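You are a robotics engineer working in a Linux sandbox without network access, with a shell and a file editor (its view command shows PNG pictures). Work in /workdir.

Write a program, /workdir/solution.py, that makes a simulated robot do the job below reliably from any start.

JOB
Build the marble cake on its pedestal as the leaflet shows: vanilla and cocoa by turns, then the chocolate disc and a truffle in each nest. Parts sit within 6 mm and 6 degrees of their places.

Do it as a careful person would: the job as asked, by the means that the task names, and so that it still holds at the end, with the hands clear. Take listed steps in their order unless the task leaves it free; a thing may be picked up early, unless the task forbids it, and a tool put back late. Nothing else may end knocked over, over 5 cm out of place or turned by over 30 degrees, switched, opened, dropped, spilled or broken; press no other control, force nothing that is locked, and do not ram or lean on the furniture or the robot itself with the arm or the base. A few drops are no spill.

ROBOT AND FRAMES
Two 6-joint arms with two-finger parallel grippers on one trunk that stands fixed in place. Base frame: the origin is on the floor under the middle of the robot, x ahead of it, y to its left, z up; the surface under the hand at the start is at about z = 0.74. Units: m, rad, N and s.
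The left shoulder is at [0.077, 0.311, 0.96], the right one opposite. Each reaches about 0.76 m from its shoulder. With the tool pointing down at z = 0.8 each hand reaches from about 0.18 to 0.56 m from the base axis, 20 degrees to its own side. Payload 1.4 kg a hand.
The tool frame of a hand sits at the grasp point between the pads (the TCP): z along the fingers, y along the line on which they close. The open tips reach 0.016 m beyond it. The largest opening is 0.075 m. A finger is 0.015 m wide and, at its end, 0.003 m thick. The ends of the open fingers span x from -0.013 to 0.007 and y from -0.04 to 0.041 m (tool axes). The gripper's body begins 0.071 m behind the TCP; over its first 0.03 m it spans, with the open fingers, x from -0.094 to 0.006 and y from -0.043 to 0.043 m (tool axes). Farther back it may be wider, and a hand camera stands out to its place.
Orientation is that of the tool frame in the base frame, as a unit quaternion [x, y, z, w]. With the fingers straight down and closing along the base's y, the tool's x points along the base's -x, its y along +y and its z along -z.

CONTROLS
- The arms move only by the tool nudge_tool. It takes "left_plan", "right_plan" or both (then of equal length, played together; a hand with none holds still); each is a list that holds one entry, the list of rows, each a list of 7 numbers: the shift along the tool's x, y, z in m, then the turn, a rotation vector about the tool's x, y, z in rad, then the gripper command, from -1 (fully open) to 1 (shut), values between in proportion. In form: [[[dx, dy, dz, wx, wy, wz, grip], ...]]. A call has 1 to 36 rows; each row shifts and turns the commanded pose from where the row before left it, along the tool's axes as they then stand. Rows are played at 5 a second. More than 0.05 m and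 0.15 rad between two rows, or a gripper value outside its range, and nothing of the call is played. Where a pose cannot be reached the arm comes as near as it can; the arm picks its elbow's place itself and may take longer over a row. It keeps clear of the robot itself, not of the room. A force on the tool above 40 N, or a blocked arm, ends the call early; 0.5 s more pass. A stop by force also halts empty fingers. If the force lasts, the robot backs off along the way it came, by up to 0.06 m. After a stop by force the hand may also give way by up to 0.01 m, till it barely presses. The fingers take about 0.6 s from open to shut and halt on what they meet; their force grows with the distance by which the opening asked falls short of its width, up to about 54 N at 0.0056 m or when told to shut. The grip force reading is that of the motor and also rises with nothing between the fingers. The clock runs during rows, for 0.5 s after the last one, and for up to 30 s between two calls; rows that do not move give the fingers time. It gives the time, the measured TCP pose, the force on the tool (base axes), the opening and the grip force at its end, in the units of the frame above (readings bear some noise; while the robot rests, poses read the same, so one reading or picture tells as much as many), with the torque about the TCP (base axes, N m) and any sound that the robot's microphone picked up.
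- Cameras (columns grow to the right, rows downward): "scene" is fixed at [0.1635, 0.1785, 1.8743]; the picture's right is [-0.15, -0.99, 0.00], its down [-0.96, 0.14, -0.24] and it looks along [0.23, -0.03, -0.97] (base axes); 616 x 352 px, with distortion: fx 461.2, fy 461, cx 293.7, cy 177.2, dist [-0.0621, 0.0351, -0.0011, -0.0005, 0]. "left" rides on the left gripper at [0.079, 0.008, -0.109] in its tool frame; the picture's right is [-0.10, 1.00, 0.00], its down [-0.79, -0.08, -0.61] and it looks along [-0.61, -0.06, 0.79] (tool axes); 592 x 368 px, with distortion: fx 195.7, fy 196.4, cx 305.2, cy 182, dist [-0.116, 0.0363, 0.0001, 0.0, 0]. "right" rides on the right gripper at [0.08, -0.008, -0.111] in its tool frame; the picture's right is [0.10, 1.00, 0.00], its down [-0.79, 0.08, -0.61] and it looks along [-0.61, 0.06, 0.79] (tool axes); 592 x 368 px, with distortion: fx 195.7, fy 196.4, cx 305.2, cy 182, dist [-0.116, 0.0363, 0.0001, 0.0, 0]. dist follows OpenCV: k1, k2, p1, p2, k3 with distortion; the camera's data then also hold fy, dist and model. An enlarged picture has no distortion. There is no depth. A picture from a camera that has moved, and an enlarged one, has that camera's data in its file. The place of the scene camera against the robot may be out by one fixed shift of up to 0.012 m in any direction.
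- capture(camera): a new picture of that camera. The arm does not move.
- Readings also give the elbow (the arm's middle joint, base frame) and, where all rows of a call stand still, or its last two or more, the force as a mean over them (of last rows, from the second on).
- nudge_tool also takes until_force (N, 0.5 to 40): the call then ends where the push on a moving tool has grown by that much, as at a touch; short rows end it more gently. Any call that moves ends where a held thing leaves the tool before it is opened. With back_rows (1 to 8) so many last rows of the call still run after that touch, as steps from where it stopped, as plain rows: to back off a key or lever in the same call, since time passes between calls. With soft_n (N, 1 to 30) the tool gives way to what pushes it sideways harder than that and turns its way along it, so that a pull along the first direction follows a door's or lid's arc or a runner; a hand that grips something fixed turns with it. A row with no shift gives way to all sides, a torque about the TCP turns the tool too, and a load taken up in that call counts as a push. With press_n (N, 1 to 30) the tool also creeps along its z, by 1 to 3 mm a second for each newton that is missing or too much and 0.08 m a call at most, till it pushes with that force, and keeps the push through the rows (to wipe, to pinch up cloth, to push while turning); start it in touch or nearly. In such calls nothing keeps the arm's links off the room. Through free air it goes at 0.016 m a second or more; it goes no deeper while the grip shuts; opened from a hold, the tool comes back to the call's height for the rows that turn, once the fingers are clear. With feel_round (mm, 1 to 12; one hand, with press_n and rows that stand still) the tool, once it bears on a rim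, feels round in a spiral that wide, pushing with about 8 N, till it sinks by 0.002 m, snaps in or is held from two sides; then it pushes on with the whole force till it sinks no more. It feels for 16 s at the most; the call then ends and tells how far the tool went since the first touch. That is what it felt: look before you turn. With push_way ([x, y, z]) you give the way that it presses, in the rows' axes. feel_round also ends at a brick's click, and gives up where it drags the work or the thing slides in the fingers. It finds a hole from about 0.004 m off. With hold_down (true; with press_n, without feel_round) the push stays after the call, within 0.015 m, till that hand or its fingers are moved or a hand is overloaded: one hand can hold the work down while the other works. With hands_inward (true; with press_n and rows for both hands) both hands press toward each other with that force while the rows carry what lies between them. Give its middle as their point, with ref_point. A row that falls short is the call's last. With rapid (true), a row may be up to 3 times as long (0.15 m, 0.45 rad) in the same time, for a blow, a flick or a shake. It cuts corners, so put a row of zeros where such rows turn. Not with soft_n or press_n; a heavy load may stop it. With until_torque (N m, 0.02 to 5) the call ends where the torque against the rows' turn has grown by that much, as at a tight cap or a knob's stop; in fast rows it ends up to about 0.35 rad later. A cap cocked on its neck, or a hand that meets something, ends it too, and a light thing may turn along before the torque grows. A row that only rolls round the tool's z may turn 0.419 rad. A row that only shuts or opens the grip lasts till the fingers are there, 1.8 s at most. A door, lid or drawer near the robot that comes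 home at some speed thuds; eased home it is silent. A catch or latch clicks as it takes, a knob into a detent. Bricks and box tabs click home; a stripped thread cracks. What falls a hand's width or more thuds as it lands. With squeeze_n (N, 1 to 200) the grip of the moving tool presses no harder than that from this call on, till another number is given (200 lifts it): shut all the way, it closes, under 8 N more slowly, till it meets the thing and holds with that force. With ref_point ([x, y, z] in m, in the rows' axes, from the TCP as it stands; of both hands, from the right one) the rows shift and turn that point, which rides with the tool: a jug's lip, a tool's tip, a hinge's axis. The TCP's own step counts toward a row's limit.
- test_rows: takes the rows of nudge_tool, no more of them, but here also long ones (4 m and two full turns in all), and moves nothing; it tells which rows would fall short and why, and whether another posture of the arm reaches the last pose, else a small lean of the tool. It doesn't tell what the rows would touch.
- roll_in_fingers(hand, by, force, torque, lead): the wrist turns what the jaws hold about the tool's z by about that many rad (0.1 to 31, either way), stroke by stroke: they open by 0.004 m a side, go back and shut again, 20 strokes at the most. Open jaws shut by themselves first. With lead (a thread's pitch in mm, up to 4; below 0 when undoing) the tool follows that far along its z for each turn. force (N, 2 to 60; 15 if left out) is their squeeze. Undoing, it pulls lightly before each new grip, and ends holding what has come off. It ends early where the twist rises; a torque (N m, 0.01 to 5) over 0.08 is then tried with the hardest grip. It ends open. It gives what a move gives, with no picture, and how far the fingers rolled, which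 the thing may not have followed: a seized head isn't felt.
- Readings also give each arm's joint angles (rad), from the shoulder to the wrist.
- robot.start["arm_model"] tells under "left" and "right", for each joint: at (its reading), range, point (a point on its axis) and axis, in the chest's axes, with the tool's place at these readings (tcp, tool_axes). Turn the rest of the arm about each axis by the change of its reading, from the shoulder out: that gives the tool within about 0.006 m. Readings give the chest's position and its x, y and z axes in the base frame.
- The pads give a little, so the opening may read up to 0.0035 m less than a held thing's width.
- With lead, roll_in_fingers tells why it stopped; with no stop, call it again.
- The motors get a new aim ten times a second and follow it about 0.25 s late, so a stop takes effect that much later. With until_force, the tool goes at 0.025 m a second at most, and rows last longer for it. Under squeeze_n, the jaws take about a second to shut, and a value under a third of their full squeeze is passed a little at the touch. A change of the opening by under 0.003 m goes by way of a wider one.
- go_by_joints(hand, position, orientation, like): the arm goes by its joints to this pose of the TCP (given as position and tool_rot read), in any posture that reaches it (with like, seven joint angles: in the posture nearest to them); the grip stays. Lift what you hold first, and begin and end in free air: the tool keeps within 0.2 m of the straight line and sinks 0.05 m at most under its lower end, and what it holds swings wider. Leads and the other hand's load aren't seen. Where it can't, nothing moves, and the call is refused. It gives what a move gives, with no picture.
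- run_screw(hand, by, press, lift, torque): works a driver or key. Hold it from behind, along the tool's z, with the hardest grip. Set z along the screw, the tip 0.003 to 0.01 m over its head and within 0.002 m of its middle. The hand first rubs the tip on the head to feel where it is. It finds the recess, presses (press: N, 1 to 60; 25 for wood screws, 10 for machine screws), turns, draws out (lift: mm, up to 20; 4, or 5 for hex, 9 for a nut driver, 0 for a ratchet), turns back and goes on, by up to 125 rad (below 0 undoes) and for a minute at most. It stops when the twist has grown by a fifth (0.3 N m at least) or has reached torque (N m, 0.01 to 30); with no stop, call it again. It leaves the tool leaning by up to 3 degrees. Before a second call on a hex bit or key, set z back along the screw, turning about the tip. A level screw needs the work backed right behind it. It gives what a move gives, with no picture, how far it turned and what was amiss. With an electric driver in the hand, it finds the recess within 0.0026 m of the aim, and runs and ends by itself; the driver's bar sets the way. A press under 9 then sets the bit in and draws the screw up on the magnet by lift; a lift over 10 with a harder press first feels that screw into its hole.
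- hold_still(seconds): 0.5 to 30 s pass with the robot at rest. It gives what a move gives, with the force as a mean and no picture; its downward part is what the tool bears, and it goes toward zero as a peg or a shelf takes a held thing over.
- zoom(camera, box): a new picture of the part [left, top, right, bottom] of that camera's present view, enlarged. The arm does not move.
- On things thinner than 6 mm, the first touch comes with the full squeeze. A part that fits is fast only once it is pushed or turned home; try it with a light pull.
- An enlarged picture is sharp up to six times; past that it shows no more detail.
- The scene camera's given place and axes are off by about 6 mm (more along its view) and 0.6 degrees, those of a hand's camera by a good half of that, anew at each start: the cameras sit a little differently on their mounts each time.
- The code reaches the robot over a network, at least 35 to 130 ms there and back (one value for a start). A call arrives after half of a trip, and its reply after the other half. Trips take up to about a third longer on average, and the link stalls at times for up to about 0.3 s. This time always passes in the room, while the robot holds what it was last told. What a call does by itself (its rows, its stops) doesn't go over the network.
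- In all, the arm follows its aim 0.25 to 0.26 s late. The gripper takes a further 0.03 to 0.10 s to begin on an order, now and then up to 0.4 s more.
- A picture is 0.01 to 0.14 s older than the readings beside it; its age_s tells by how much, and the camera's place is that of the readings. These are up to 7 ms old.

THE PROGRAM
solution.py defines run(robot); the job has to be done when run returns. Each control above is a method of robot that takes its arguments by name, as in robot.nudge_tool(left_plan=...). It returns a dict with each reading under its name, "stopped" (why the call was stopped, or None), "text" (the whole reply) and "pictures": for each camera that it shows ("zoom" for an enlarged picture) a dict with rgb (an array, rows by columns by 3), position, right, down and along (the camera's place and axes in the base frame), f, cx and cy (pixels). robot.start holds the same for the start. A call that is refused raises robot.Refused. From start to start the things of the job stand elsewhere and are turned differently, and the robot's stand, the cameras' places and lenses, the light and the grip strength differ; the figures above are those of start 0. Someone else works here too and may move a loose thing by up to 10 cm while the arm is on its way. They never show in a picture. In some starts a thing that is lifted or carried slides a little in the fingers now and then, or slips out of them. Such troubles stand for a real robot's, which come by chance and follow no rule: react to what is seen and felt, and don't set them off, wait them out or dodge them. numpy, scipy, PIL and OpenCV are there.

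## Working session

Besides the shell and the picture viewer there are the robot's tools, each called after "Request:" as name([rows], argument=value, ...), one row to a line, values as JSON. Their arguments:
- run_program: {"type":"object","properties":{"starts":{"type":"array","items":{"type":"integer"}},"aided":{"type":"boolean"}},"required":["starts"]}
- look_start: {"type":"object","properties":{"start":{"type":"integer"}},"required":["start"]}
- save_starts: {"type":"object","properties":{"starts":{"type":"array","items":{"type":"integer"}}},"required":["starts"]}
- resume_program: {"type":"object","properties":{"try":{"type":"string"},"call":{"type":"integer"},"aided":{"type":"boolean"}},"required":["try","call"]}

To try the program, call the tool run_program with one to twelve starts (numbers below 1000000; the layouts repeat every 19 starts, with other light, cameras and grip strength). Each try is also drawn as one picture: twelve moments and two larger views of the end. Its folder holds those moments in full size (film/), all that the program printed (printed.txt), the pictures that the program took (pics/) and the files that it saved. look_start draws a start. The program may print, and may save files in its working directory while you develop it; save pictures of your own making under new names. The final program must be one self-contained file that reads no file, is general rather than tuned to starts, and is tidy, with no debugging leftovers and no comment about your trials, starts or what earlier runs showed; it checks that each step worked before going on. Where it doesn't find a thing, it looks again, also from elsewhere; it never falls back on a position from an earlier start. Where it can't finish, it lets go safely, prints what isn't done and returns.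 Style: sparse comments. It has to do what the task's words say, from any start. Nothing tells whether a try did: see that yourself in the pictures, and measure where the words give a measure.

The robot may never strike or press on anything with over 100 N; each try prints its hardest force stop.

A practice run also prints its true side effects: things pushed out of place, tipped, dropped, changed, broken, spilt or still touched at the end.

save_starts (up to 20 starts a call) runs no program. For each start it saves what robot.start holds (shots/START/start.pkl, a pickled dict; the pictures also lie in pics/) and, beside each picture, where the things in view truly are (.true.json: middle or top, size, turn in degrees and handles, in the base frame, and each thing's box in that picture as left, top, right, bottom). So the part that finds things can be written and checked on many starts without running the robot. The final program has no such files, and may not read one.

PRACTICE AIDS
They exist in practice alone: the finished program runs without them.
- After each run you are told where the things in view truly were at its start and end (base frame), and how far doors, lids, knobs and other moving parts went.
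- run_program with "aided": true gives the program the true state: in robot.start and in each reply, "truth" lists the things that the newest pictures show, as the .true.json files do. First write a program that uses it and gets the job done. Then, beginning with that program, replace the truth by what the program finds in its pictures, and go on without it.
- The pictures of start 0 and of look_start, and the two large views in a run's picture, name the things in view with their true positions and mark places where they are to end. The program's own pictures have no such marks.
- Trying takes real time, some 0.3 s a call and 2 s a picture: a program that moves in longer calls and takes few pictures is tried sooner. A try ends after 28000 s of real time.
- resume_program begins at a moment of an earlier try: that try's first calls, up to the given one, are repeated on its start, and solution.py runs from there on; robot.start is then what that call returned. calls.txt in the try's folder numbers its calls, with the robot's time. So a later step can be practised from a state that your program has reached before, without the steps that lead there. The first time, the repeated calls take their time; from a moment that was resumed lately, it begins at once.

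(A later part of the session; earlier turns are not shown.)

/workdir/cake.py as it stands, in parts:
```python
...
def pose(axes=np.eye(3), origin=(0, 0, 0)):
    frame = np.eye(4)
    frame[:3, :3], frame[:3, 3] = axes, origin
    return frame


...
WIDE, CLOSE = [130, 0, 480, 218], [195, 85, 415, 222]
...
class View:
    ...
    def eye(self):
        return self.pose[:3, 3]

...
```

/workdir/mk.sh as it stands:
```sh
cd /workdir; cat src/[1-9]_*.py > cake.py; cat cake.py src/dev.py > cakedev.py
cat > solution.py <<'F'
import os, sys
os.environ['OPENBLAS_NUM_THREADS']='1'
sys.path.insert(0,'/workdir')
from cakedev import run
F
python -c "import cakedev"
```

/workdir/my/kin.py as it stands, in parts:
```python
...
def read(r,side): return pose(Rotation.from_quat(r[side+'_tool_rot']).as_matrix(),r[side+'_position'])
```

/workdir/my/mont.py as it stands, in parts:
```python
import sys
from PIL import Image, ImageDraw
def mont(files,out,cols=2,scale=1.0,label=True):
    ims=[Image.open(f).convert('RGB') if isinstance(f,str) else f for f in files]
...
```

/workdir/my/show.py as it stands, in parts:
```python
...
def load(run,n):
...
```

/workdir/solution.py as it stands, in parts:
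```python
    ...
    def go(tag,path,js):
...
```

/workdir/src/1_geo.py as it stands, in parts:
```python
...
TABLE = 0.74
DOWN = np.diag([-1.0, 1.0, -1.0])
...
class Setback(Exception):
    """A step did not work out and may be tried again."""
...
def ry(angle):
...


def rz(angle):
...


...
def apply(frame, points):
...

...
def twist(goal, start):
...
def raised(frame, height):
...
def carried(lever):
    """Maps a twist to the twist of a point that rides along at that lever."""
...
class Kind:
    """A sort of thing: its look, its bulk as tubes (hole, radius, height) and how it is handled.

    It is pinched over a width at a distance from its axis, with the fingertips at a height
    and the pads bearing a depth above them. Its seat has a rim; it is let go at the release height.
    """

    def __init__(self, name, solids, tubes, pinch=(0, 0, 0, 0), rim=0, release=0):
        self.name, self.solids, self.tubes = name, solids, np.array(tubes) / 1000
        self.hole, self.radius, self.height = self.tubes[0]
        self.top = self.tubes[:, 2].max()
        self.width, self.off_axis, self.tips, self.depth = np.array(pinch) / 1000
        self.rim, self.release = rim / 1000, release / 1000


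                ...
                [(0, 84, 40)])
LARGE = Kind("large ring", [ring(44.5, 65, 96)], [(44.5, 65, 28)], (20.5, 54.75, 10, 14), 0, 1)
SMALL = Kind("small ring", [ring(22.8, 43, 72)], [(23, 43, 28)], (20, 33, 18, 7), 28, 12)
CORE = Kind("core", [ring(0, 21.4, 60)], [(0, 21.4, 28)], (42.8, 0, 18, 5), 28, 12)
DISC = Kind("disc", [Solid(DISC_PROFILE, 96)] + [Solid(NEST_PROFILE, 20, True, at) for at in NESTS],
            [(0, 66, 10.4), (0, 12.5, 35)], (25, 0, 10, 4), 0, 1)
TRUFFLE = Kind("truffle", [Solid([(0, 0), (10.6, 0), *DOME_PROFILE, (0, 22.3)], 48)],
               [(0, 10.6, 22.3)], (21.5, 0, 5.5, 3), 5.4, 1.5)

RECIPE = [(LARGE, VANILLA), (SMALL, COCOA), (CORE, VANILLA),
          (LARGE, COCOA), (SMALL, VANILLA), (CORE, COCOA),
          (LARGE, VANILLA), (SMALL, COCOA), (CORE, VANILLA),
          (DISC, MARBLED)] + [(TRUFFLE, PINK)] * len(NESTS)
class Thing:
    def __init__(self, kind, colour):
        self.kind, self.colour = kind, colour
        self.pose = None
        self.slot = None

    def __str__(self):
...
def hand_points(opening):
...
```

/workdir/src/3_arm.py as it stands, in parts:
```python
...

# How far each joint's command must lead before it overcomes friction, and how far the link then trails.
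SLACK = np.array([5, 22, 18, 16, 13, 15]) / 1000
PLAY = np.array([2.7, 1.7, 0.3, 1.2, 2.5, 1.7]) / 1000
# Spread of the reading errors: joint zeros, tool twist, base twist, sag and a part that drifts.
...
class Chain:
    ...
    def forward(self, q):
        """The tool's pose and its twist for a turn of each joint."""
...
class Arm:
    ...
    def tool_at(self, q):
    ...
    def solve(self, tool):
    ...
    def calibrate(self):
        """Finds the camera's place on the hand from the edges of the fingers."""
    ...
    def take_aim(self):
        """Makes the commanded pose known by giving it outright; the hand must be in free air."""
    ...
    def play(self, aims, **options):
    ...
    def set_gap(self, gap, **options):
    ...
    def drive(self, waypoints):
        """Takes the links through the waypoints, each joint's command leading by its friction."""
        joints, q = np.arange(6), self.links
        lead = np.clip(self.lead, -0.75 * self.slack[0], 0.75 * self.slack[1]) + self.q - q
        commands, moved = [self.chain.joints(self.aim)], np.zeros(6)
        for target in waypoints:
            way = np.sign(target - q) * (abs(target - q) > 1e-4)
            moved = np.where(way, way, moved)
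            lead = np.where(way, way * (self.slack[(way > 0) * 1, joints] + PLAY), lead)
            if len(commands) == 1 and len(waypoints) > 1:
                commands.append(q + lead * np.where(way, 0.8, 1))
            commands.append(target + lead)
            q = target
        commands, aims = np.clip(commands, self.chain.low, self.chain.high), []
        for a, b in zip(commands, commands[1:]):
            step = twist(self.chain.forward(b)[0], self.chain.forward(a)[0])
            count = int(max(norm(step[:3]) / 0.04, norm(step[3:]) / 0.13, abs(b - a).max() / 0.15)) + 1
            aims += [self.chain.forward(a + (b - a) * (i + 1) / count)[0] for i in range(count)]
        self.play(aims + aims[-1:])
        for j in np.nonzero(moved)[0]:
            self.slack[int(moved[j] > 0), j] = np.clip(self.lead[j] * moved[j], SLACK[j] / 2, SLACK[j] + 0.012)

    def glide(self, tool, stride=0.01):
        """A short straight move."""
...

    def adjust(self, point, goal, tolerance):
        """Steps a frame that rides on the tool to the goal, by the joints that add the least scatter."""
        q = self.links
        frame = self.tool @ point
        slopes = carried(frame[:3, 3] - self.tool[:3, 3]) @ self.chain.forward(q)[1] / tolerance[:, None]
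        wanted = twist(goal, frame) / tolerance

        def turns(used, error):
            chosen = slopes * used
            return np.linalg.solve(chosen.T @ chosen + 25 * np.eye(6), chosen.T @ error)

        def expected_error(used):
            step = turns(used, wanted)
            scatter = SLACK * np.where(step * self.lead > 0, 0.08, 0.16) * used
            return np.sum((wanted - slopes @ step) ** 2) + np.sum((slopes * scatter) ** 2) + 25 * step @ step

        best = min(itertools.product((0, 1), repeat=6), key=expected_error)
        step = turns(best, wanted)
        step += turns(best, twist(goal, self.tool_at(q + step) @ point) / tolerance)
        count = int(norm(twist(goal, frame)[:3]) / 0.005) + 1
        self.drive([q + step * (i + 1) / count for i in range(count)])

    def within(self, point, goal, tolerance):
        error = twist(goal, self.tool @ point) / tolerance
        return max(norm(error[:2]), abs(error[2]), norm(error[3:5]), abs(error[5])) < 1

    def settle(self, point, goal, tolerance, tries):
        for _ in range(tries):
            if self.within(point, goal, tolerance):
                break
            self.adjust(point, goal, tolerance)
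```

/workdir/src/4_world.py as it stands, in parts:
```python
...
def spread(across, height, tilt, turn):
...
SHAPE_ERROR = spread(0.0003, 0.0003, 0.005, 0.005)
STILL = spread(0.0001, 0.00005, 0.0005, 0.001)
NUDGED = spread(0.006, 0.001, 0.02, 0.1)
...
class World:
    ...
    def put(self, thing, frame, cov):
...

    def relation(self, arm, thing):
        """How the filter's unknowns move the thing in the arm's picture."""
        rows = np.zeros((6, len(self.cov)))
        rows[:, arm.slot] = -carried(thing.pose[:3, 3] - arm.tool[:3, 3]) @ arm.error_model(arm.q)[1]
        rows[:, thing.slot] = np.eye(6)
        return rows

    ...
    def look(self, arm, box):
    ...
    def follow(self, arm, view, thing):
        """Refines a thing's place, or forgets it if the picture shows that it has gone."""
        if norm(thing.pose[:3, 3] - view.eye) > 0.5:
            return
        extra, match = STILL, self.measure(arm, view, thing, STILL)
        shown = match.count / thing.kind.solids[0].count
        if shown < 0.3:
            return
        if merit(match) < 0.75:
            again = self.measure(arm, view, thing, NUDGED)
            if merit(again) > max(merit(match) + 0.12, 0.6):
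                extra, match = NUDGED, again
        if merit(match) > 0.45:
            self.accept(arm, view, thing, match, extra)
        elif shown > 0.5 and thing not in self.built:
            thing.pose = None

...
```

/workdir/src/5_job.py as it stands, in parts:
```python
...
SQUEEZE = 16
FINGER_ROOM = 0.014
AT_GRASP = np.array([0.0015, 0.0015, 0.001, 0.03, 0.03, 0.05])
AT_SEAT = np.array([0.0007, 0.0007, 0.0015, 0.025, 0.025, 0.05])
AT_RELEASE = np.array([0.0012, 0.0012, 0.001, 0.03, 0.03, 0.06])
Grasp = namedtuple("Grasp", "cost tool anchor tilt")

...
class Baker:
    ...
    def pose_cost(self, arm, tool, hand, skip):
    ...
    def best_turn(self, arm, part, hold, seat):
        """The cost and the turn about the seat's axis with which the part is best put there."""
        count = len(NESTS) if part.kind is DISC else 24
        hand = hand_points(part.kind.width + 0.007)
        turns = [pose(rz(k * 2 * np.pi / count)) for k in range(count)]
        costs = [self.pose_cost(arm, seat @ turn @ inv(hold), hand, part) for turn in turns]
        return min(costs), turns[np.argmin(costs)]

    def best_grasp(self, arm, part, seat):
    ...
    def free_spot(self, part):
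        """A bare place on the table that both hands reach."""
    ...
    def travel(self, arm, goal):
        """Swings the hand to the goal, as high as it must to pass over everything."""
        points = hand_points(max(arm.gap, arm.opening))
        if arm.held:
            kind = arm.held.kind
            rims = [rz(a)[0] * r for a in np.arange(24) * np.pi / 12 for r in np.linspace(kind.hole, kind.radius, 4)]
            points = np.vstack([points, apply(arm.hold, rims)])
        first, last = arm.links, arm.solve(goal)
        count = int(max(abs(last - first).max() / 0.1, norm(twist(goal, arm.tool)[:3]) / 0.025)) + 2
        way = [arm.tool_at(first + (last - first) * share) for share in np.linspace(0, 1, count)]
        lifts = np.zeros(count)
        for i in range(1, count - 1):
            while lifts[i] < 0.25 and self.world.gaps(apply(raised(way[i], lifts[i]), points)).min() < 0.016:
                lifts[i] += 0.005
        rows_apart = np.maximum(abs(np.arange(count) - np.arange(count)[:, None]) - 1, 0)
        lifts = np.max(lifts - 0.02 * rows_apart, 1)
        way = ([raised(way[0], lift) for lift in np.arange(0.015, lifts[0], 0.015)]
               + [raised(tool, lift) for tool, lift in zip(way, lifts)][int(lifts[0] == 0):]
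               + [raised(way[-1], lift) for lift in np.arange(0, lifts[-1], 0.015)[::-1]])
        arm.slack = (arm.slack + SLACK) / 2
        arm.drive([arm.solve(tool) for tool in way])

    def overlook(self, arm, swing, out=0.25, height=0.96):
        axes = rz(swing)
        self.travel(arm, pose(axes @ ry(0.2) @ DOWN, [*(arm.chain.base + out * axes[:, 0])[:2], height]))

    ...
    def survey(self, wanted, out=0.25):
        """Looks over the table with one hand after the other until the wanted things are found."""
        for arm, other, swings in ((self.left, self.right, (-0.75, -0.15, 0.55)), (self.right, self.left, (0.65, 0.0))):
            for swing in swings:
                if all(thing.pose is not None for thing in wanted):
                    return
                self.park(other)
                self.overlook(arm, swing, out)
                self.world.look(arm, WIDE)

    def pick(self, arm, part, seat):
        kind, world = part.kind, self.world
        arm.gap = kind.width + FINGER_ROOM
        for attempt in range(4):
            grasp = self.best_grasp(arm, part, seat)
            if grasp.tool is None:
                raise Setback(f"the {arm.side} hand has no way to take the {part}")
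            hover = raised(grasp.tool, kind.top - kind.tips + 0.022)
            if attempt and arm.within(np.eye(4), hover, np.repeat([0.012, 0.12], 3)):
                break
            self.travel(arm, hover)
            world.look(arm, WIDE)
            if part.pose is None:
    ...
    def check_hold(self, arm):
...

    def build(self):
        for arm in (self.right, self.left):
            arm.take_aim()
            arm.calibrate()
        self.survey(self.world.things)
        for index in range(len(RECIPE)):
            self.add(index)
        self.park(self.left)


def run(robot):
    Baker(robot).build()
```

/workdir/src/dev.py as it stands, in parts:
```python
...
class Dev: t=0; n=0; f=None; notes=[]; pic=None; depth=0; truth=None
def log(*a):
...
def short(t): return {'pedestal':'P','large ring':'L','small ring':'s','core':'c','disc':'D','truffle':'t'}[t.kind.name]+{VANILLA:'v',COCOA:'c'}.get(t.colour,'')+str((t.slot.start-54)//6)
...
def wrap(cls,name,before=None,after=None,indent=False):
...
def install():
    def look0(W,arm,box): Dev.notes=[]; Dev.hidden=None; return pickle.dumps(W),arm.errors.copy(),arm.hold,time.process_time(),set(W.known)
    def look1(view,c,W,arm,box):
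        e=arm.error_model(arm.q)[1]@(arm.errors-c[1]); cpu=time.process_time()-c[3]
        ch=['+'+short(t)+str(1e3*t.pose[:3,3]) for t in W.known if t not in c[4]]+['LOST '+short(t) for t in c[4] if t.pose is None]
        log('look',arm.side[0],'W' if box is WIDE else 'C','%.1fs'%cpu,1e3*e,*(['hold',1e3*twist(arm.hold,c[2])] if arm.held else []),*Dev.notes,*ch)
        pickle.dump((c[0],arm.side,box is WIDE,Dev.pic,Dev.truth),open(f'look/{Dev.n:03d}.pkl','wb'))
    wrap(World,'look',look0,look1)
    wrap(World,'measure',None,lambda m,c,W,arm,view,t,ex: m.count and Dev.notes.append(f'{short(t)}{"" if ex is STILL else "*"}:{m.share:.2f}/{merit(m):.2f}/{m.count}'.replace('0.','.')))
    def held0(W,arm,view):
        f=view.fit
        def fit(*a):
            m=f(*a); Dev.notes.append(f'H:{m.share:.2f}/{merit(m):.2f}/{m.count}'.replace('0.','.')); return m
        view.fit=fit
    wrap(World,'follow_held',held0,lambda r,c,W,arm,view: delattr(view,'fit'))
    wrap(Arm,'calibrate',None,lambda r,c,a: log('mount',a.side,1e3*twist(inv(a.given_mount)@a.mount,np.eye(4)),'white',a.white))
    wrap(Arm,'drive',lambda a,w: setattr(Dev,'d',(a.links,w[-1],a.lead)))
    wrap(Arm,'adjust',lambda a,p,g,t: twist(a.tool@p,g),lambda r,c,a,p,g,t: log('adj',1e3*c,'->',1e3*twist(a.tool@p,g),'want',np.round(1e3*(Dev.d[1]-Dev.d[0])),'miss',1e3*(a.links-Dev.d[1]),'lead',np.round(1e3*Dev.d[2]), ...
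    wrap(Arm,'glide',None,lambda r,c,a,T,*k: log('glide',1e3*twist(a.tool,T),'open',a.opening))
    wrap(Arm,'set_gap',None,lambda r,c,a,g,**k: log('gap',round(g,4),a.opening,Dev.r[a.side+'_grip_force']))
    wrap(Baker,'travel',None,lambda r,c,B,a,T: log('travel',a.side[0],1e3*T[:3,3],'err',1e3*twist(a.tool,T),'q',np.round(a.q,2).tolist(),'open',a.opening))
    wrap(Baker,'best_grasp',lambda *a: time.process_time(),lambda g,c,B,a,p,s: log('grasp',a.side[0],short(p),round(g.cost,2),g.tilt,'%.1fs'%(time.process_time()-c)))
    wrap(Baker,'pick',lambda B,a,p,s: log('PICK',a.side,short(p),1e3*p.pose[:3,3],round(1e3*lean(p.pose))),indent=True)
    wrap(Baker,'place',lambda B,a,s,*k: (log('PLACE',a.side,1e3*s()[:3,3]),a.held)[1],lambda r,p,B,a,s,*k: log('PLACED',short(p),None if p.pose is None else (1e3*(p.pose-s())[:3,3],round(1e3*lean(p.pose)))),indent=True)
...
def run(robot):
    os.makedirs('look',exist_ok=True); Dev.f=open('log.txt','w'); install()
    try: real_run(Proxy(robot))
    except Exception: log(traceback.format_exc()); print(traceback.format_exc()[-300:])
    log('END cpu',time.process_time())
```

```bash
cd /workdir; cat > my/tr.py <<'E'
import sys,glob; sys.path[:0]=['/workdir/my']
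from show import *
run=sys.argv[1]; last={}
fs=sorted(glob.glob(f'/workdir/runs/{run}/look/*.pkl'),key=lambda f:int(f.split('/')[-1][:-4])); P=None
for f,g in zip(fs,fs[1:]):
    n=f.split('/')[-1][:-4]; truth=load(run,n)[4]; W=load(run,g.split('/')[-1][:-4])[0]
    for t in truth:
        if 'pedestal' in t['name']: P=np.array(t['centre'])
    for b in W.built:
        o=[t for t in truth if b.kind.name.split()[0] in t['name'] and 'tray' not in t['name'] and abs(t['foot_top_z'][0]-b.pose[2,3])<.008 and norm(t['centre'][:2]-b.pose[:2,3])<.025]
        if o:
            d=np.round(1e3*(o[0]['centre']-P)[:2])
            if short(b) not in last or abs(d-last[short(b)]).max()>0: print(n,short(b),'true',d,'est',1e3*(b.pose-W.pedestal.pose)[:3,3],end='; ')
            last[short(b)]=d
print()
E
python my/tr.py 006_start5; python my/tr.py 006_start0; awk '$2>="#114" && $2<="#124" && length($2)==4' runs/006_start5/log.txt | tr -s ' '| cut -c1-220;  awk '$2>="#152" && $2<="#163" && length($2)==4' runs/006_start0/log.txt | tr -s ' '| cut -c1-220
```

```text
048 Lv2 true [1. 0.] est [ 1.5 -0.4 40. ]; 067 Lv2 true [0. 0.] est [ 0.7 -0.4 40.2]; 070 Lv2 true [1. 2.] est [ 0.9  0.  40. ]; 070 sc5 true [1. 2.] est [ 1.   1.3 40.8]; 124 Lv2 true [2. 3.] est [ 1.2  1.4 40. ]; 124 sc5 true [3. 4.] est [ 3.1  3.3 41.1]; 124 cv8 true [2. 4.] est [ 1.5  3.7 40.9]; 151 Lc3 true [1. 1.] est [ 1.4  0.7 68. ]; 177 Lc3 true [2. 2.] est [ 1.3  0.8 67.9]; 177 sv6 true [2. 1.] est [ 1.6  1.1 68.4]; 231 sc5 true [1. 3.] est [ 2.9  4.1 40.3]; 231 Lc3 true [1. 1.] est [ 1.4  1.1 68. ]; 231 sv6 true [-1.  0.] est [-0.3  0.3 69. ]; 231 cc9 true [-1. -1.] est [-0.1 -0.7 69.1]; 255 Lv4 true [-1. -1.] est [-0.4 -0.5 96. ]; 281 Lv4 true [-1.  0.] est [-0.6 -0.5 96.1]; 284 sc7 true [0. 0.] est [ 0.3 -0.5 96.5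]; 335 sc7 true [-1.  0.] est [-0.8  1.  96.3]; 338 sc7 true [-1. -1.] est [-0.9  1.  96.5]; 338 cv10 true [-2.  0.] est [-2.7  1.1 96.5]; 360 D1 true [ 1. -1.] est [  0.1   0.3 123.7]; 385 sc7 true [-1.  0.] est [-1.3  1.3 96.3]; 385 D1 true [1. 1.] est [  0.1   0.8 123.6]; 385 t14 true [15. 45.] est [ 14.8  45.7 129. ]; 439 sv6 true [0. 0.] est [-1.   0.7 68.5]; 439 D1 true [0. 1.] est [  0.9   1.2 124.3]; 439 t14 true [13. 45.] est [ 15.1  45.7 130. ]; 439 t15 true [-37.  27.] est [-36.3  27.  129.5]; 492 D1 true [0. 0.] est [  1.1   1.2 124.5]; 495 t13 true [47.  1.] est [ 47.9   1.2 129.9]; 544 t15 true [-37.  26.] est [-36.6  27.6 131. ]; 547 t12 true [-36. -29.] est [-35.1 -28.4 129.9]; 
057 Lv2 true [0. 0.] est [-0.3 -0.4 40.3]; 093 Lv2 true [-1.  0.] est [-0.9 -0.4 40.1]; 096 sc7 true [0. 0.] est [-0.4 -0.6 40.5]; 131 Lv2 true [-1. -1.] est [-1.5 -0.5 40. ]; 131 sc7 true [-1. -2.] est [-1.5 -2.2 40.7]; 131 cv8 true [-1. -3.] est [-1.4 -2.7 40.6]; 163 Lc3 true [3. 0.] est [ 3.1 -0.4 68.1]; 198 Lc3 true [2. 0.] est [ 2.6 -0.5 67.9]; 201 Lc3 true [2. 2.] est [ 2.5 -0.1 67.8]; 201 sv6 true [2. 1.] est [ 1.8  0.3 68.1]; 264 cc9 true [2. 0.] est [ 2.7 -0.7 68.4]; 
 137.1 #114 adj [-1.2 -0.1 3.1 9.1 5.8 -1.7] -> [-1.6 0.3 -2.7 11.6 13.4 -1.9] want [ 3. 11. 0. -9. 0. 0.] miss [-1. 6.7 4.6 -4.9 -2.1 -1.7] lead [ 9. 9. 12. 10. 8. -21.] [ 10. 12. 7. -14. 9. -14.]
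 138.0 #115 adj [-1.6 0.3 -2.7 11.6 13.4 -1.9] -> [ 1.5 -0.5 1.6 5.4 -1.1 -0.1] want [ 2. -10. 0. 0. 0. 0.] miss [-0.5 -3.4 -3.4 1.4 2.6 0. ] lead [ 10. 12. 7. -14. 9. -14.] [ 11. -24. 10. -12. 6. -14.]
 139.0 #116 adj [ 1.5 -0.5 1.6 5.4 -1.1 -0.1] -> [-0.8 0.6 -1.4 5.9 0. 5. ] want [ 0. 0. 8. -6. 0. 9.] miss [-0.5 -1.4 8. -7.3 0.2 -3. ] lead [ 11. -24. 10. -12. 6. -14.] [ 8. -17. 9. -8. 6. 12.]
 140.0 #117 adj [-0.8 0.6 -1.4 5.9 0. 5. ] -> [-0.5 0.4 -1.3 3. -0.8 5.2] want [ 0. -6. 0. 0. 0. 0.] miss [ 1.5 5.3 0.7 -2. -2. -1.2] lead [ 8. -17. 9. -8. 6. 12.] [ 6. -29. 6. -4. 8. 11.]
 141.4 #118 adj [-0.5 0.4 5.2 3. -0.8 5.2] -> [ 0.4 -0.2 0.4 -3. -13.2 10.9] want [ 0. 0. 23. -37. 0. 3.] miss [-1.1 0.7 -2.5 1.7 2.2 3.7] lead [ 6. -29. 6. -4. 8. 11.] [ 8. -22. 12. -10. 6. 9.]
 142.9 #119 adj [ 0.4 -0.2 10.4 -3. -13.2 10.9] -> [ 0.6 -0.6 1.4 1. -5.2 12. ] want [ 0. 38. 0. -21. 0. 0.] miss [-0.2 -8.2 3.6 -3.7 -0.9 1.3] lead [ 8. -22. 12. -10. 6. 9.] [ 8. 20. 5. -7. 7. 6.]
 143.9 #120 adj [ 0.6 -0.6 1.4 1. -5.2 12. ] -> [ 0.4 -0.2 0.2 4.1 -2.3 10. ] want [ 0. 5. 0. 0. 0. -6.] miss [-0.1 -0.1 -1.1 0.1 0.9 3.8] lead [ 8. 20. 5. -7. 7. 6.] [ 8. 20. 6. -6. 6. -25.]
 143.9 #121 look l W 0.1s [-0.2 -0.2 0.1 -0. 0.2 -0.3] hold [-0.1 -0. -0.2 0.3 -2.2 -0. ] H:.96/.96/24 P0:.89/.89/103 Lv2:.92/.90/117 sc5:.74/.74/62 sc5*:.90/.90/61 sv6:1.00/1.00/27
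 145.5 #122 gap 0.0498 0.05 0.0
 147.3 #123 glide [ 1.6 1.3 0.9 -2.4 -7.7 -9.2] open 0.0499
 147.3 #124 look l W 0.1s [-0.6 -1. -0.2 0.1 1. -0.8] P0:.90/.89/109 D1:1.00/1.00/21 Lv2:.96/.88/118 sc5:.38/.37/68 sc5*:.76/.76/72 sv6:1.00/1.00/49 sc7:1.00/1.00/12 cv8:1.00/.99/42
 147.3 #124 PLACED cv8 (array([-1.6, 0.4, -0.2]), 4)
 147.3 #124 grasp l Lc3 0.24 0.1 0.1s
 147.3 #124 PICK left Lc3 [261.5 356.6 743.1] 1
 147.3 #124 grasp l Lc3 0.24 0.1 0.1s
 202.7 #152 look l W 0.1s [-0.2 -0.1 0.5 -0.1 0.5 0.4] hold [ 0. -0. -0. 0.8 -0.6 -0.4] H:1.00/1.00/124 P0:.99/.98/77 D1:1.00/1.00/34 Lv2:.98/.98/58 sc5:1.00/1.00/134 sc7:1.00/1.00/35 cv8:1.00/1.00/41 t12:.97/.97/65 t13:
 204.6 #153 adj [-3.5 -1.9 14. -3.9 6.4 -6.6] -> [ 0.7 -0.1 -1.3 -1.9 10.7 0.9] want [ 8. 41. 0. -34. 0. 0.] miss [-0.4 2.3 2.6 -7.6 0.9 -0.3] lead [ -1. 21. 9. -12. 17. 14.] [ 5. 17. 6. -9. 11. 12.]
 205.6 #154 adj [ 0.7 -0.1 -1.3 -1.9 10.7 0.9] -> [ 0.2 1. -0.8 7.4 7.7 16.1] want [-6. 0. 0. 0. 15. 19.] miss [ 4.5 -0.3 0.7 -0.7 -3.4 -2.9] lead [ 5. 17. 6. -9. 11. 12.] [-7. 13. 6. -6. 19. 18.]
 206.6 #155 adj [ 0.2 1. -0.8 7.4 7.7 16.1] -> [-0.4 -0.3 -1. 7.4 7.5 18.9] want [-3. 0. 0. 0. 0. 0.] miss [-0.6 -0.4 1. -0.7 0.5 6.3] lead [-7. 13. 6. -6. 19. 18.] [-6. 13. 4. -5. 14. 8.]
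 206.6 #156 look l W 0.1s [0.2 0.5 0. 0.5 0. 0.4] hold [ 0.1 -0. 0.1 0.5 1.4 -0.3] H:.98/.98/118 P0:.97/.97/76 D1:1.00/1.00/39 Lv2:.98/.97/44 sc5:1.00/1.00/134 sc7:.93/.93/45 cv8:1.00/1.00/41 t12:.97/.97/60 t13:.91/.91/3
 207.9 #157 adj [-0.4 -0.2 3. 6.2 9. 19.4] -> [-2.1 0.9 -0.2 8.2 11.8 9.7] want [ 0. 0. 13. -19. 0. -8.] miss [ 0.4 0.7 0.8 7.3 0.3 -2.5] lead [-6. 13. 4. -5. 15. 7.] [ -5. 12. 11. -16. 14. -10.]
 208.9 #158 adj [-2.1 0.9 -0.2 8.2 11.8 9.7] -> [-1.7 1.1 -0.2 10.6 11.7 3.9] want [-2. 0. 0. -7. 0. -8.] miss [ 1.2 0.6 -0.4 6.6 1.8 3.1] lead [ -5. 12. 11. -16. 14. -10.] [ -8. 12. 9. -23. 12. -14.]
 209.9 #159 adj [-1.7 1.1 -0.2 10.6 11.7 3.9] -> [ 3.1 -0.4 -0.5 7.2 -6.3 3.8] want [-2. 0. 0. -7. 0. 0.] miss [ 0.6 0.5 -0.5 -11.5 1.4 0.8] lead [ -8. 12. 9. -23. 12. -14.] [ -8. 11. 9. -12. 11. -11.]
 209.9 #160 look l W 0.1s [ 0.2 0.2 0.2 0.3 -0.3 0.1] hold [-0. -0. 0. 0.2 -0.1 -0. ] H:.99/.99/119 P0:.94/.93/81 D1:.97/.97/35 Lv2:.98/.98/48 sc5:.99/.99/134 sc7:.98/.97/42 cv8:1.00/1.00/42 t12:1.00/1.00/58 t13:.97/.97/
 211.4 #161 gap 0.0275 0.0281 0.1
 213.2 #162 glide [-1.7 0.8 -0.5 2.9 5. -4.4] open 0.0281
 213.2 #163 look l W 0.1s [-0.2 0. -0.3 0.2 0.3 0.8] P0:.98/.97/83 D1:.98/.98/98 Lv2:.96/.96/50 Lc3:1.00/1.00/145 sc5:1.00/1.00/135 sc7:.90/.90/59 cv8:1.00/1.00/44 t11:1.00/1.00/36 t12:1.00/1.00/84 t13:1.00/1.00/84 t14:1
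 213.2 #163 PLACED Lc3 (array([ 3.1, -0.4, 0.1]), 1)
```

```bash
cd /workdir; cat > my/ed.py <<'E'
import re
def sub(f,old,new):
    f='/workdir/src/'+f; s=open(f).read(); assert s.count(old)==1,(f,s.count(old),old[:70]); open(f,'w').write(s.replace(old,new))
def method(f,name,new):
    f='/workdir/src/'+f; s=open(f).read()
    m=list(re.finditer(r'^    def %s\(.*?\n(?=\n    (?:def |@|# )|\n\n\S|\n*\Z)'%name,s,re.S|re.M)); assert len(m)==1,(name,len(m))
    open(f,'w').write(s[:m[0].start()]+new.strip('\n')+'\n'+s[m[0].end():])
E
python - <<'E'
import sys; sys.path.insert(0,'my')
from ed import *
sub('3_arm.py','''# How far each joint's command must lead before it overcomes friction, and how far the link then trails.
SLACK = np.array([5, 22, 18, 16, 13, 15]) / 1000
''','''# For each joint: how far it stops short of its command, its shortest slip, and its link's play.
SLACK = np.array([6, 20, 15, 13, 13, 14]) / 1000
SLIP = np.array([2.5, 6, 4, 7, 7, 7]) / 1000
''')
sub('3_arm.py','''        joints, q = np.arange(6), self.links
        lead = np.clip(self.lead, -0.75 * self.slack[0], 0.75 * self.slack[1]) + self.q - q
''','''        joints, before, q = np.arange(6), self.q, self.links
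        lead = np.clip(self.lead, -0.5 * self.slack[0], 0.5 * self.slack[1]) + self.q - q
''')
sub('3_arm.py','''            self.slack[int(moved[j] > 0), j] = np.clip(self.lead[j] * moved[j], SLACK[j] / 2, SLACK[j] + 0.012)
''','''            slack = self.slack[int(moved[j] > 0)]
            stuck = abs(self.q[j] - before[j]) < SLIP[j] / 3
            slack[j] += SLIP[j] / 4 if stuck else 0.6 * (self.lead[j] * moved[j] - slack[j])
        self.slack = np.clip(self.slack, SLACK / 5, 1.5 * SLACK + 0.006)
''')
method('3_arm.py','adjust','''
    def adjust(self, point, goal, tolerance):
        """Steps a frame that rides on the tool to the goal, by the joints that add the least scatter."""
        q, tool = self.links, self.tool
        error = twist(goal, tool @ point)
        slopes = carried(tool[:3, :3] @ point[:3, 3]) @ self.chain.forward(q)[1] / tolerance[:, None]

        def turns(used, wanted):
            chosen = slopes * used
            return np.linalg.solve(chosen.T @ chosen + 25 * np.eye(6), chosen.T @ wanted)

        def plan(used):
            step = turns(used, error / tolerance)
            for _ in range(2):
                short = used & (abs(step) < SLIP)
                step, used = np.where(short, np.sign(step) * SLIP, step), used & ~short
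                step += turns(used, error / tolerance - slopes @ step)
            return step

        def expected_miss(step):
            scatter = SLIP * np.where(abs(step) < 1.5 * SLIP, 0.4, 0.3) * (step != 0)
            return np.sum((error / tolerance - slopes @ step) ** 2) + np.sum((slopes * scatter) ** 2) + 25 * step @ step

        subsets = np.array(list(itertools.product((False, True), repeat=6)))[1:]
        step = min(map(plan, subsets), key=expected_miss)
        rest = twist(goal, self.tool_at(q + step) @ point)
        step += turns(abs(step) > SLIP, rest / tolerance)
        count = int(norm(error[:3]) / 0.005) + 1
        self.drive([q + step * (i + 1) / count for i in range(count)])
''')
method('3_arm.py','settle','''
    def settle(self, point, goal, tolerance, tries):
        for done in range(tries):
            if self.within(point, goal, tolerance * (1 + 0.06 * done)):
                break
            self.adjust(point, goal, tolerance)
''')
sub('1_geo.py','''    and the pads bearing a depth above them. Its seat has a rim; it is let go at the release height.''','''    and the pads bearing a depth above them. Its seat in the cake may have a rim.''')
sub('1_geo.py',', rim=0, release=0):',', rim=0):')
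sub('1_geo.py','self.rim, self.release = rim / 1000, release / 1000','self.rim = rim / 1000')
sub('1_geo.py','(20.5, 54.75, 10, 14), 0, 1)','(21, 54.75, 11, 13))')
sub('1_geo.py','(20, 33, 18, 7), 28, 12)','(20.5, 33, 18, 7), 28)')
sub('1_geo.py','(42.8, 0, 18, 5), 28, 12)','(42.5, 0, 18, 5), 28)')
sub('1_geo.py','(25, 0, 10, 4), 0, 1)','(26, 0, 10, 4))')
sub('1_geo.py','(21.5, 0, 5.5, 3), 5.4, 1.5)','(21, 0, 5, 3), 5.4)')
sub('1_geo.py','''        self.pose = None
        self.slot = None
''','''        self.pose = self.last_pose = self.slot = None

    def forget(self):
        self.pose, self.last_pose = None, self.pose
''')
sub('4_world.py','''        elif shown > 0.5 and thing not in self.built:
            thing.pose = None''','''        elif shown > 0.5 and thing not in self.built:
            thing.forget()''')
sub('4_world.py','''    def relation(self''','''    def doubt(self, things):
        for thing in things:
            self.cov[thing.slot, thing.slot] += spread(0.001, 0, 0, 0.02)

    def relation(self''')
sub('4_world.py','STILL = spread(0.0001,','STILL = spread(0.00015,')
sub('5_job.py','''AT_GRASP = np.array([0.0015, 0.0015, 0.001, 0.03, 0.03, 0.05])
AT_SEAT = np.array([0.0007, 0.0007, 0.0015, 0.025, 0.025, 0.05])
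AT_RELEASE = np.array([0.0012, 0.0012, 0.001, 0.03, 0.03, 0.06])
''','''AT_GRASP = np.array([0.0015, 0.0015, 0.0012, 0.035, 0.035, 0.06])
OVER_SEAT = np.array([0.001, 0.001, 0.002, 0.03, 0.03, 0.06])
AT_RELEASE = np.array([0.0011, 0.0011, 0.0013, 0.035, 0.035, 0.06])
# Places to look from: the hand, its swing and its distance from the shoulder.
LOOKOUTS = [("left", -0.6, 0.39), ("left", 0.0, 0.27), ("left", 0.5, 0.39),
            ("right", 0.6, 0.39), ("right", 0.3, 0.27), ("right", -0.05, 0.39),
            ("right", 0.25, 0.39), ("right", 0.75, 0.29), ("left", 0.7, 0.26), ("left", 0.9, 0.39),
            ("left", -0.1, 0.39), ("left", -0.7, 0.29), ("right", -0.3, 0.27), ("right", -0.45, 0.39)]
''')
sub('5_job.py','''        arm.slack = (arm.slack + SLACK) / 2
''','')
sub('5_job.py','hand = hand_points(part.kind.width + 0.007)','hand = hand_points(part.kind.width + RELEASE_ROOM)')
sub('5_job.py','''        costs = [self.pose_cost(arm, seat @ turn @ inv(hold), hand, part) for turn in turns]''','''        costs = [self.pose_cost(arm, seat @ turn @ inv(hold), hand, part) for turn in turns]''')
sub('5_job.py','FINGER_ROOM = 0.014','FINGER_ROOM, RELEASE_ROOM = 0.014, 0.009')
method('5_job.py','overlook','''
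    def overlook(self, arm, swing, out):
        axes = rz(swing)
        place = [*(arm.chain.base + out * axes[:, 0])[:2], TABLE + 0.2]
        self.travel(arm, pose(axes @ ry(0.39 - out) @ DOWN, place))
''')
method('5_job.py','park','''
    def make_way(self, for_arm):
        other, swing = (self.right, -0.2) if for_arm is self.left else (self.left, 0.2)
        if other.q[0] / swing < -0.5:
            self.overlook(other, swing, 0.3)
''')
method('5_job.py','survey','''
    def search(self, wanted):
        """Looks where the wanted things were last seen, then all over the table, until they are found."""
        lookouts = []
        for thing in wanted:
            if thing.pose is None and thing.last_pose is not None:
                arm = self.left if thing.last_pose[1, 3] > -0.03 else self.right
                x, y, _ = thing.last_pose[:3, 3] - arm.chain.base
                lookouts.append((arm.side, np.arctan2(y, x), np.clip(np.hypot(x, y) - 0.02, 0.26, 0.39)))
        for side, swing, out in lookouts + LOOKOUTS:
            if all(thing.pose is not None for thing in wanted):
                break
            arm = getattr(self, side)
            self.make_way(arm)
            self.overlook(arm, swing, out)
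            self.world.look(arm, WIDE)
''')
sub('5_job.py','''        arm.gap = kind.width + FINGER_ROOM
''','''        self.make_way(arm)
        arm.gap = kind.width + FINGER_ROOM
''')
method('5_job.py','place','''
    def place(self, arm, seat, rim):
        """Lowers the held part into seat(), past a rim of that height, and lets go."""
        part, world = arm.held, self.world
        nested = world.built[len(world.built) // 3 * 3:] if rim else []

        def release_height():
            tips = apply(inv(arm.hold), hand_points(arm.opening))[:, 2].min()
            return max(rim + 0.0028 - tips, 0.0013)

        def goal(height):
            return raised(seat() @ turn, height)

        cost, turn = self.best_turn(arm, part, arm.hold, raised(seat(), release_height()))
        if cost == np.inf:
            raise Setback(f"the {arm.side} hand has no way to put down the {part}")
        self.travel(arm, goal(rim + 0.02) @ inv(arm.hold))
        self.check_hold(arm)
        for _ in range(4):
            arm.settle(arm.hold, goal(rim + 0.0035), OVER_SEAT, 6 if rim else 1)
            self.check_hold(arm)
            if arm.within(arm.hold, goal(rim + 0.0035), OVER_SEAT * (1.3 if rim else 3)):
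                break
        else:
            raise Setback(f"the {part} did not come to rest over its place")
        end = goal(release_height())
        if rim > 0.01:
            arm.settle(arm.hold, goal(rim - 0.006), OVER_SEAT, 1)
            if (arm.tool @ arm.hold)[2, 3] > goal(rim - 0.003)[2, 3]:
                raise Setback(f"the {part} caught on the rim")
            end[:2, 3] = world.pedestal.pose[:2, 3]  # draws a layer that lies off centre back to the middle
        arm.settle(arm.hold, end, AT_RELEASE, 6)
        world.doubt(nested)
        self.check_hold(arm)
        if not arm.within(arm.hold, end, 3 * AT_RELEASE):
            raise Setback(f"the {part} did not go into its place")
        arm.set_gap(part.kind.width + RELEASE_ROOM)
        arm.held = None
        world.put(part, pose(goal(0)[:3, :3], [*part.pose[:2, 3], goal(0)[2, 3]]), spread(0.002, 0.001, 0.02, 0.05))
        world.doubt(nested)
        arm.glide(raised(arm.tool, part.kind.top - part.kind.tips + 0.02))
        world.look(arm, WIDE)

    def recover(self):
        """Frees the hands after a setback."""
        for arm in (self.left, self.right):
            if arm.gap == 0:
                arm.play([arm.aim] * 2)
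            if arm.held and abs(arm.opening - arm.held.kind.width) > 0.005:
                arm.held.pose = arm.tool @ arm.hold
                arm.held.forget()
                arm.held = None
            if arm.gap == 0 and not arm.held:
                arm.set_gap(arm.opening + RELEASE_ROOM)
            if arm.tool[2, 3] < TABLE + 0.17:
                arm.glide(raised(arm.tool, 0.04))
            if not arm.aim_known:
                arm.take_aim()
''')
method('5_job.py','pass_on','''
    def put_aside(self, arm):
        spot = self.free_spot(arm.held)
        self.make_way(arm)
        self.place(arm, lambda: spot, 0)
''')
method('5_job.py','add','''
    def fetch(self, index):
        """Gets the part for that step of the recipe into the left hand."""
        world, kind = self.world, RECIPE[index][0]
        choices = [part for part in world.known if (part.kind, part.colour) == RECIPE[index] and part not in world.built]
        if not choices:
            raise Setback("it was not found")
        part = min(choices, key=lambda thing: norm(thing.pose[:2, 3] - self.left.chain.base[:2]))
        seat = raised(self.seat(index), max(kind.rim - kind.tips + 0.003, 0))
        grasp = self.best_grasp(self.left, part, seat)
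        if part.pose[1, 3] < 0.1 and (grasp.tool is None or grasp.tilt > 0.35):
            spot = self.free_spot(part)
            if self.best_grasp(self.right, part, spot).cost < grasp.cost:
                self.pick(self.right, part, spot)
                self.put_aside(self.right)
        self.pick(self.left, part, seat)

    def add(self, index):
        world = self.world
        if self.right.held:
            self.put_aside(self.right)
        self.search(world.things)
        if not self.left.held:
            self.fetch(index)
        part = self.left.held
        self.place(self.left, lambda: self.seat(index), part.kind.rim)
        if part.pose is None or norm(twist(part.pose, self.seat(index))[:3]) > 0.004:
            raise Setback(f"the {part} does not sit in its place")
        world.built.append(part)
''')
sub('5_job.py','''        for attempt in range(4):
            grasp = self''','''        for attempt in range(5):
            if part.pose is None:
                raise Setback(f"the {part} is not where it was")
            grasp = self''')
sub('5_job.py','''            world.look(arm, WIDE)
            if part.pose is None:
                raise Setback(f"the {part} is not where it was")
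''','''            world.look(arm, WIDE)
''')
method('5_job.py','build','''
    def build(self):
        for arm in (self.right, self.left):
            arm.take_aim()
            arm.calibrate()
        setbacks = 0
        while len(self.world.built) < len(RECIPE):
            try:
                if setbacks:
                    self.recover()
                self.add(len(self.world.built))
                setbacks = 0
            except Setback:
                setbacks += 1
                if setbacks == 4:
                    raise
        self.overlook(self.left, 0.2, 0.3)
''')
sub('dev.py','''    wrap(Arm,'drive',lambda a,w: setattr(Dev,'d',(a.links,w[-1],a.lead)))''','''    def drive0(a,w): Dev.d=(a.links,w[-1],a.lead); return dict(side=a.side,q=a.q,lead=a.lead,slack=a.slack.copy(),links=a.links,w=np.array(w),held=a.held and a.held.kind.name)
    wrap(Arm,'drive',drive0,lambda r,c,a,w: pickle.dump(dict(c,q1=a.q,lead1=a.lead,links1=a.links,r={k:v for k,v in Dev.r.items() if k!='truth'},n=Dev.n),open('drive.pkl','ab')))''')
sub('dev.py','''    except Exception: log(traceback.format_exc()); print(traceback.format_exc()[-300:])''','''    except Exception: log(traceback.format_exc()); print(traceback.format_exc()[-80:])''')
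E
sh mk.sh
```

```text
(no output)
```

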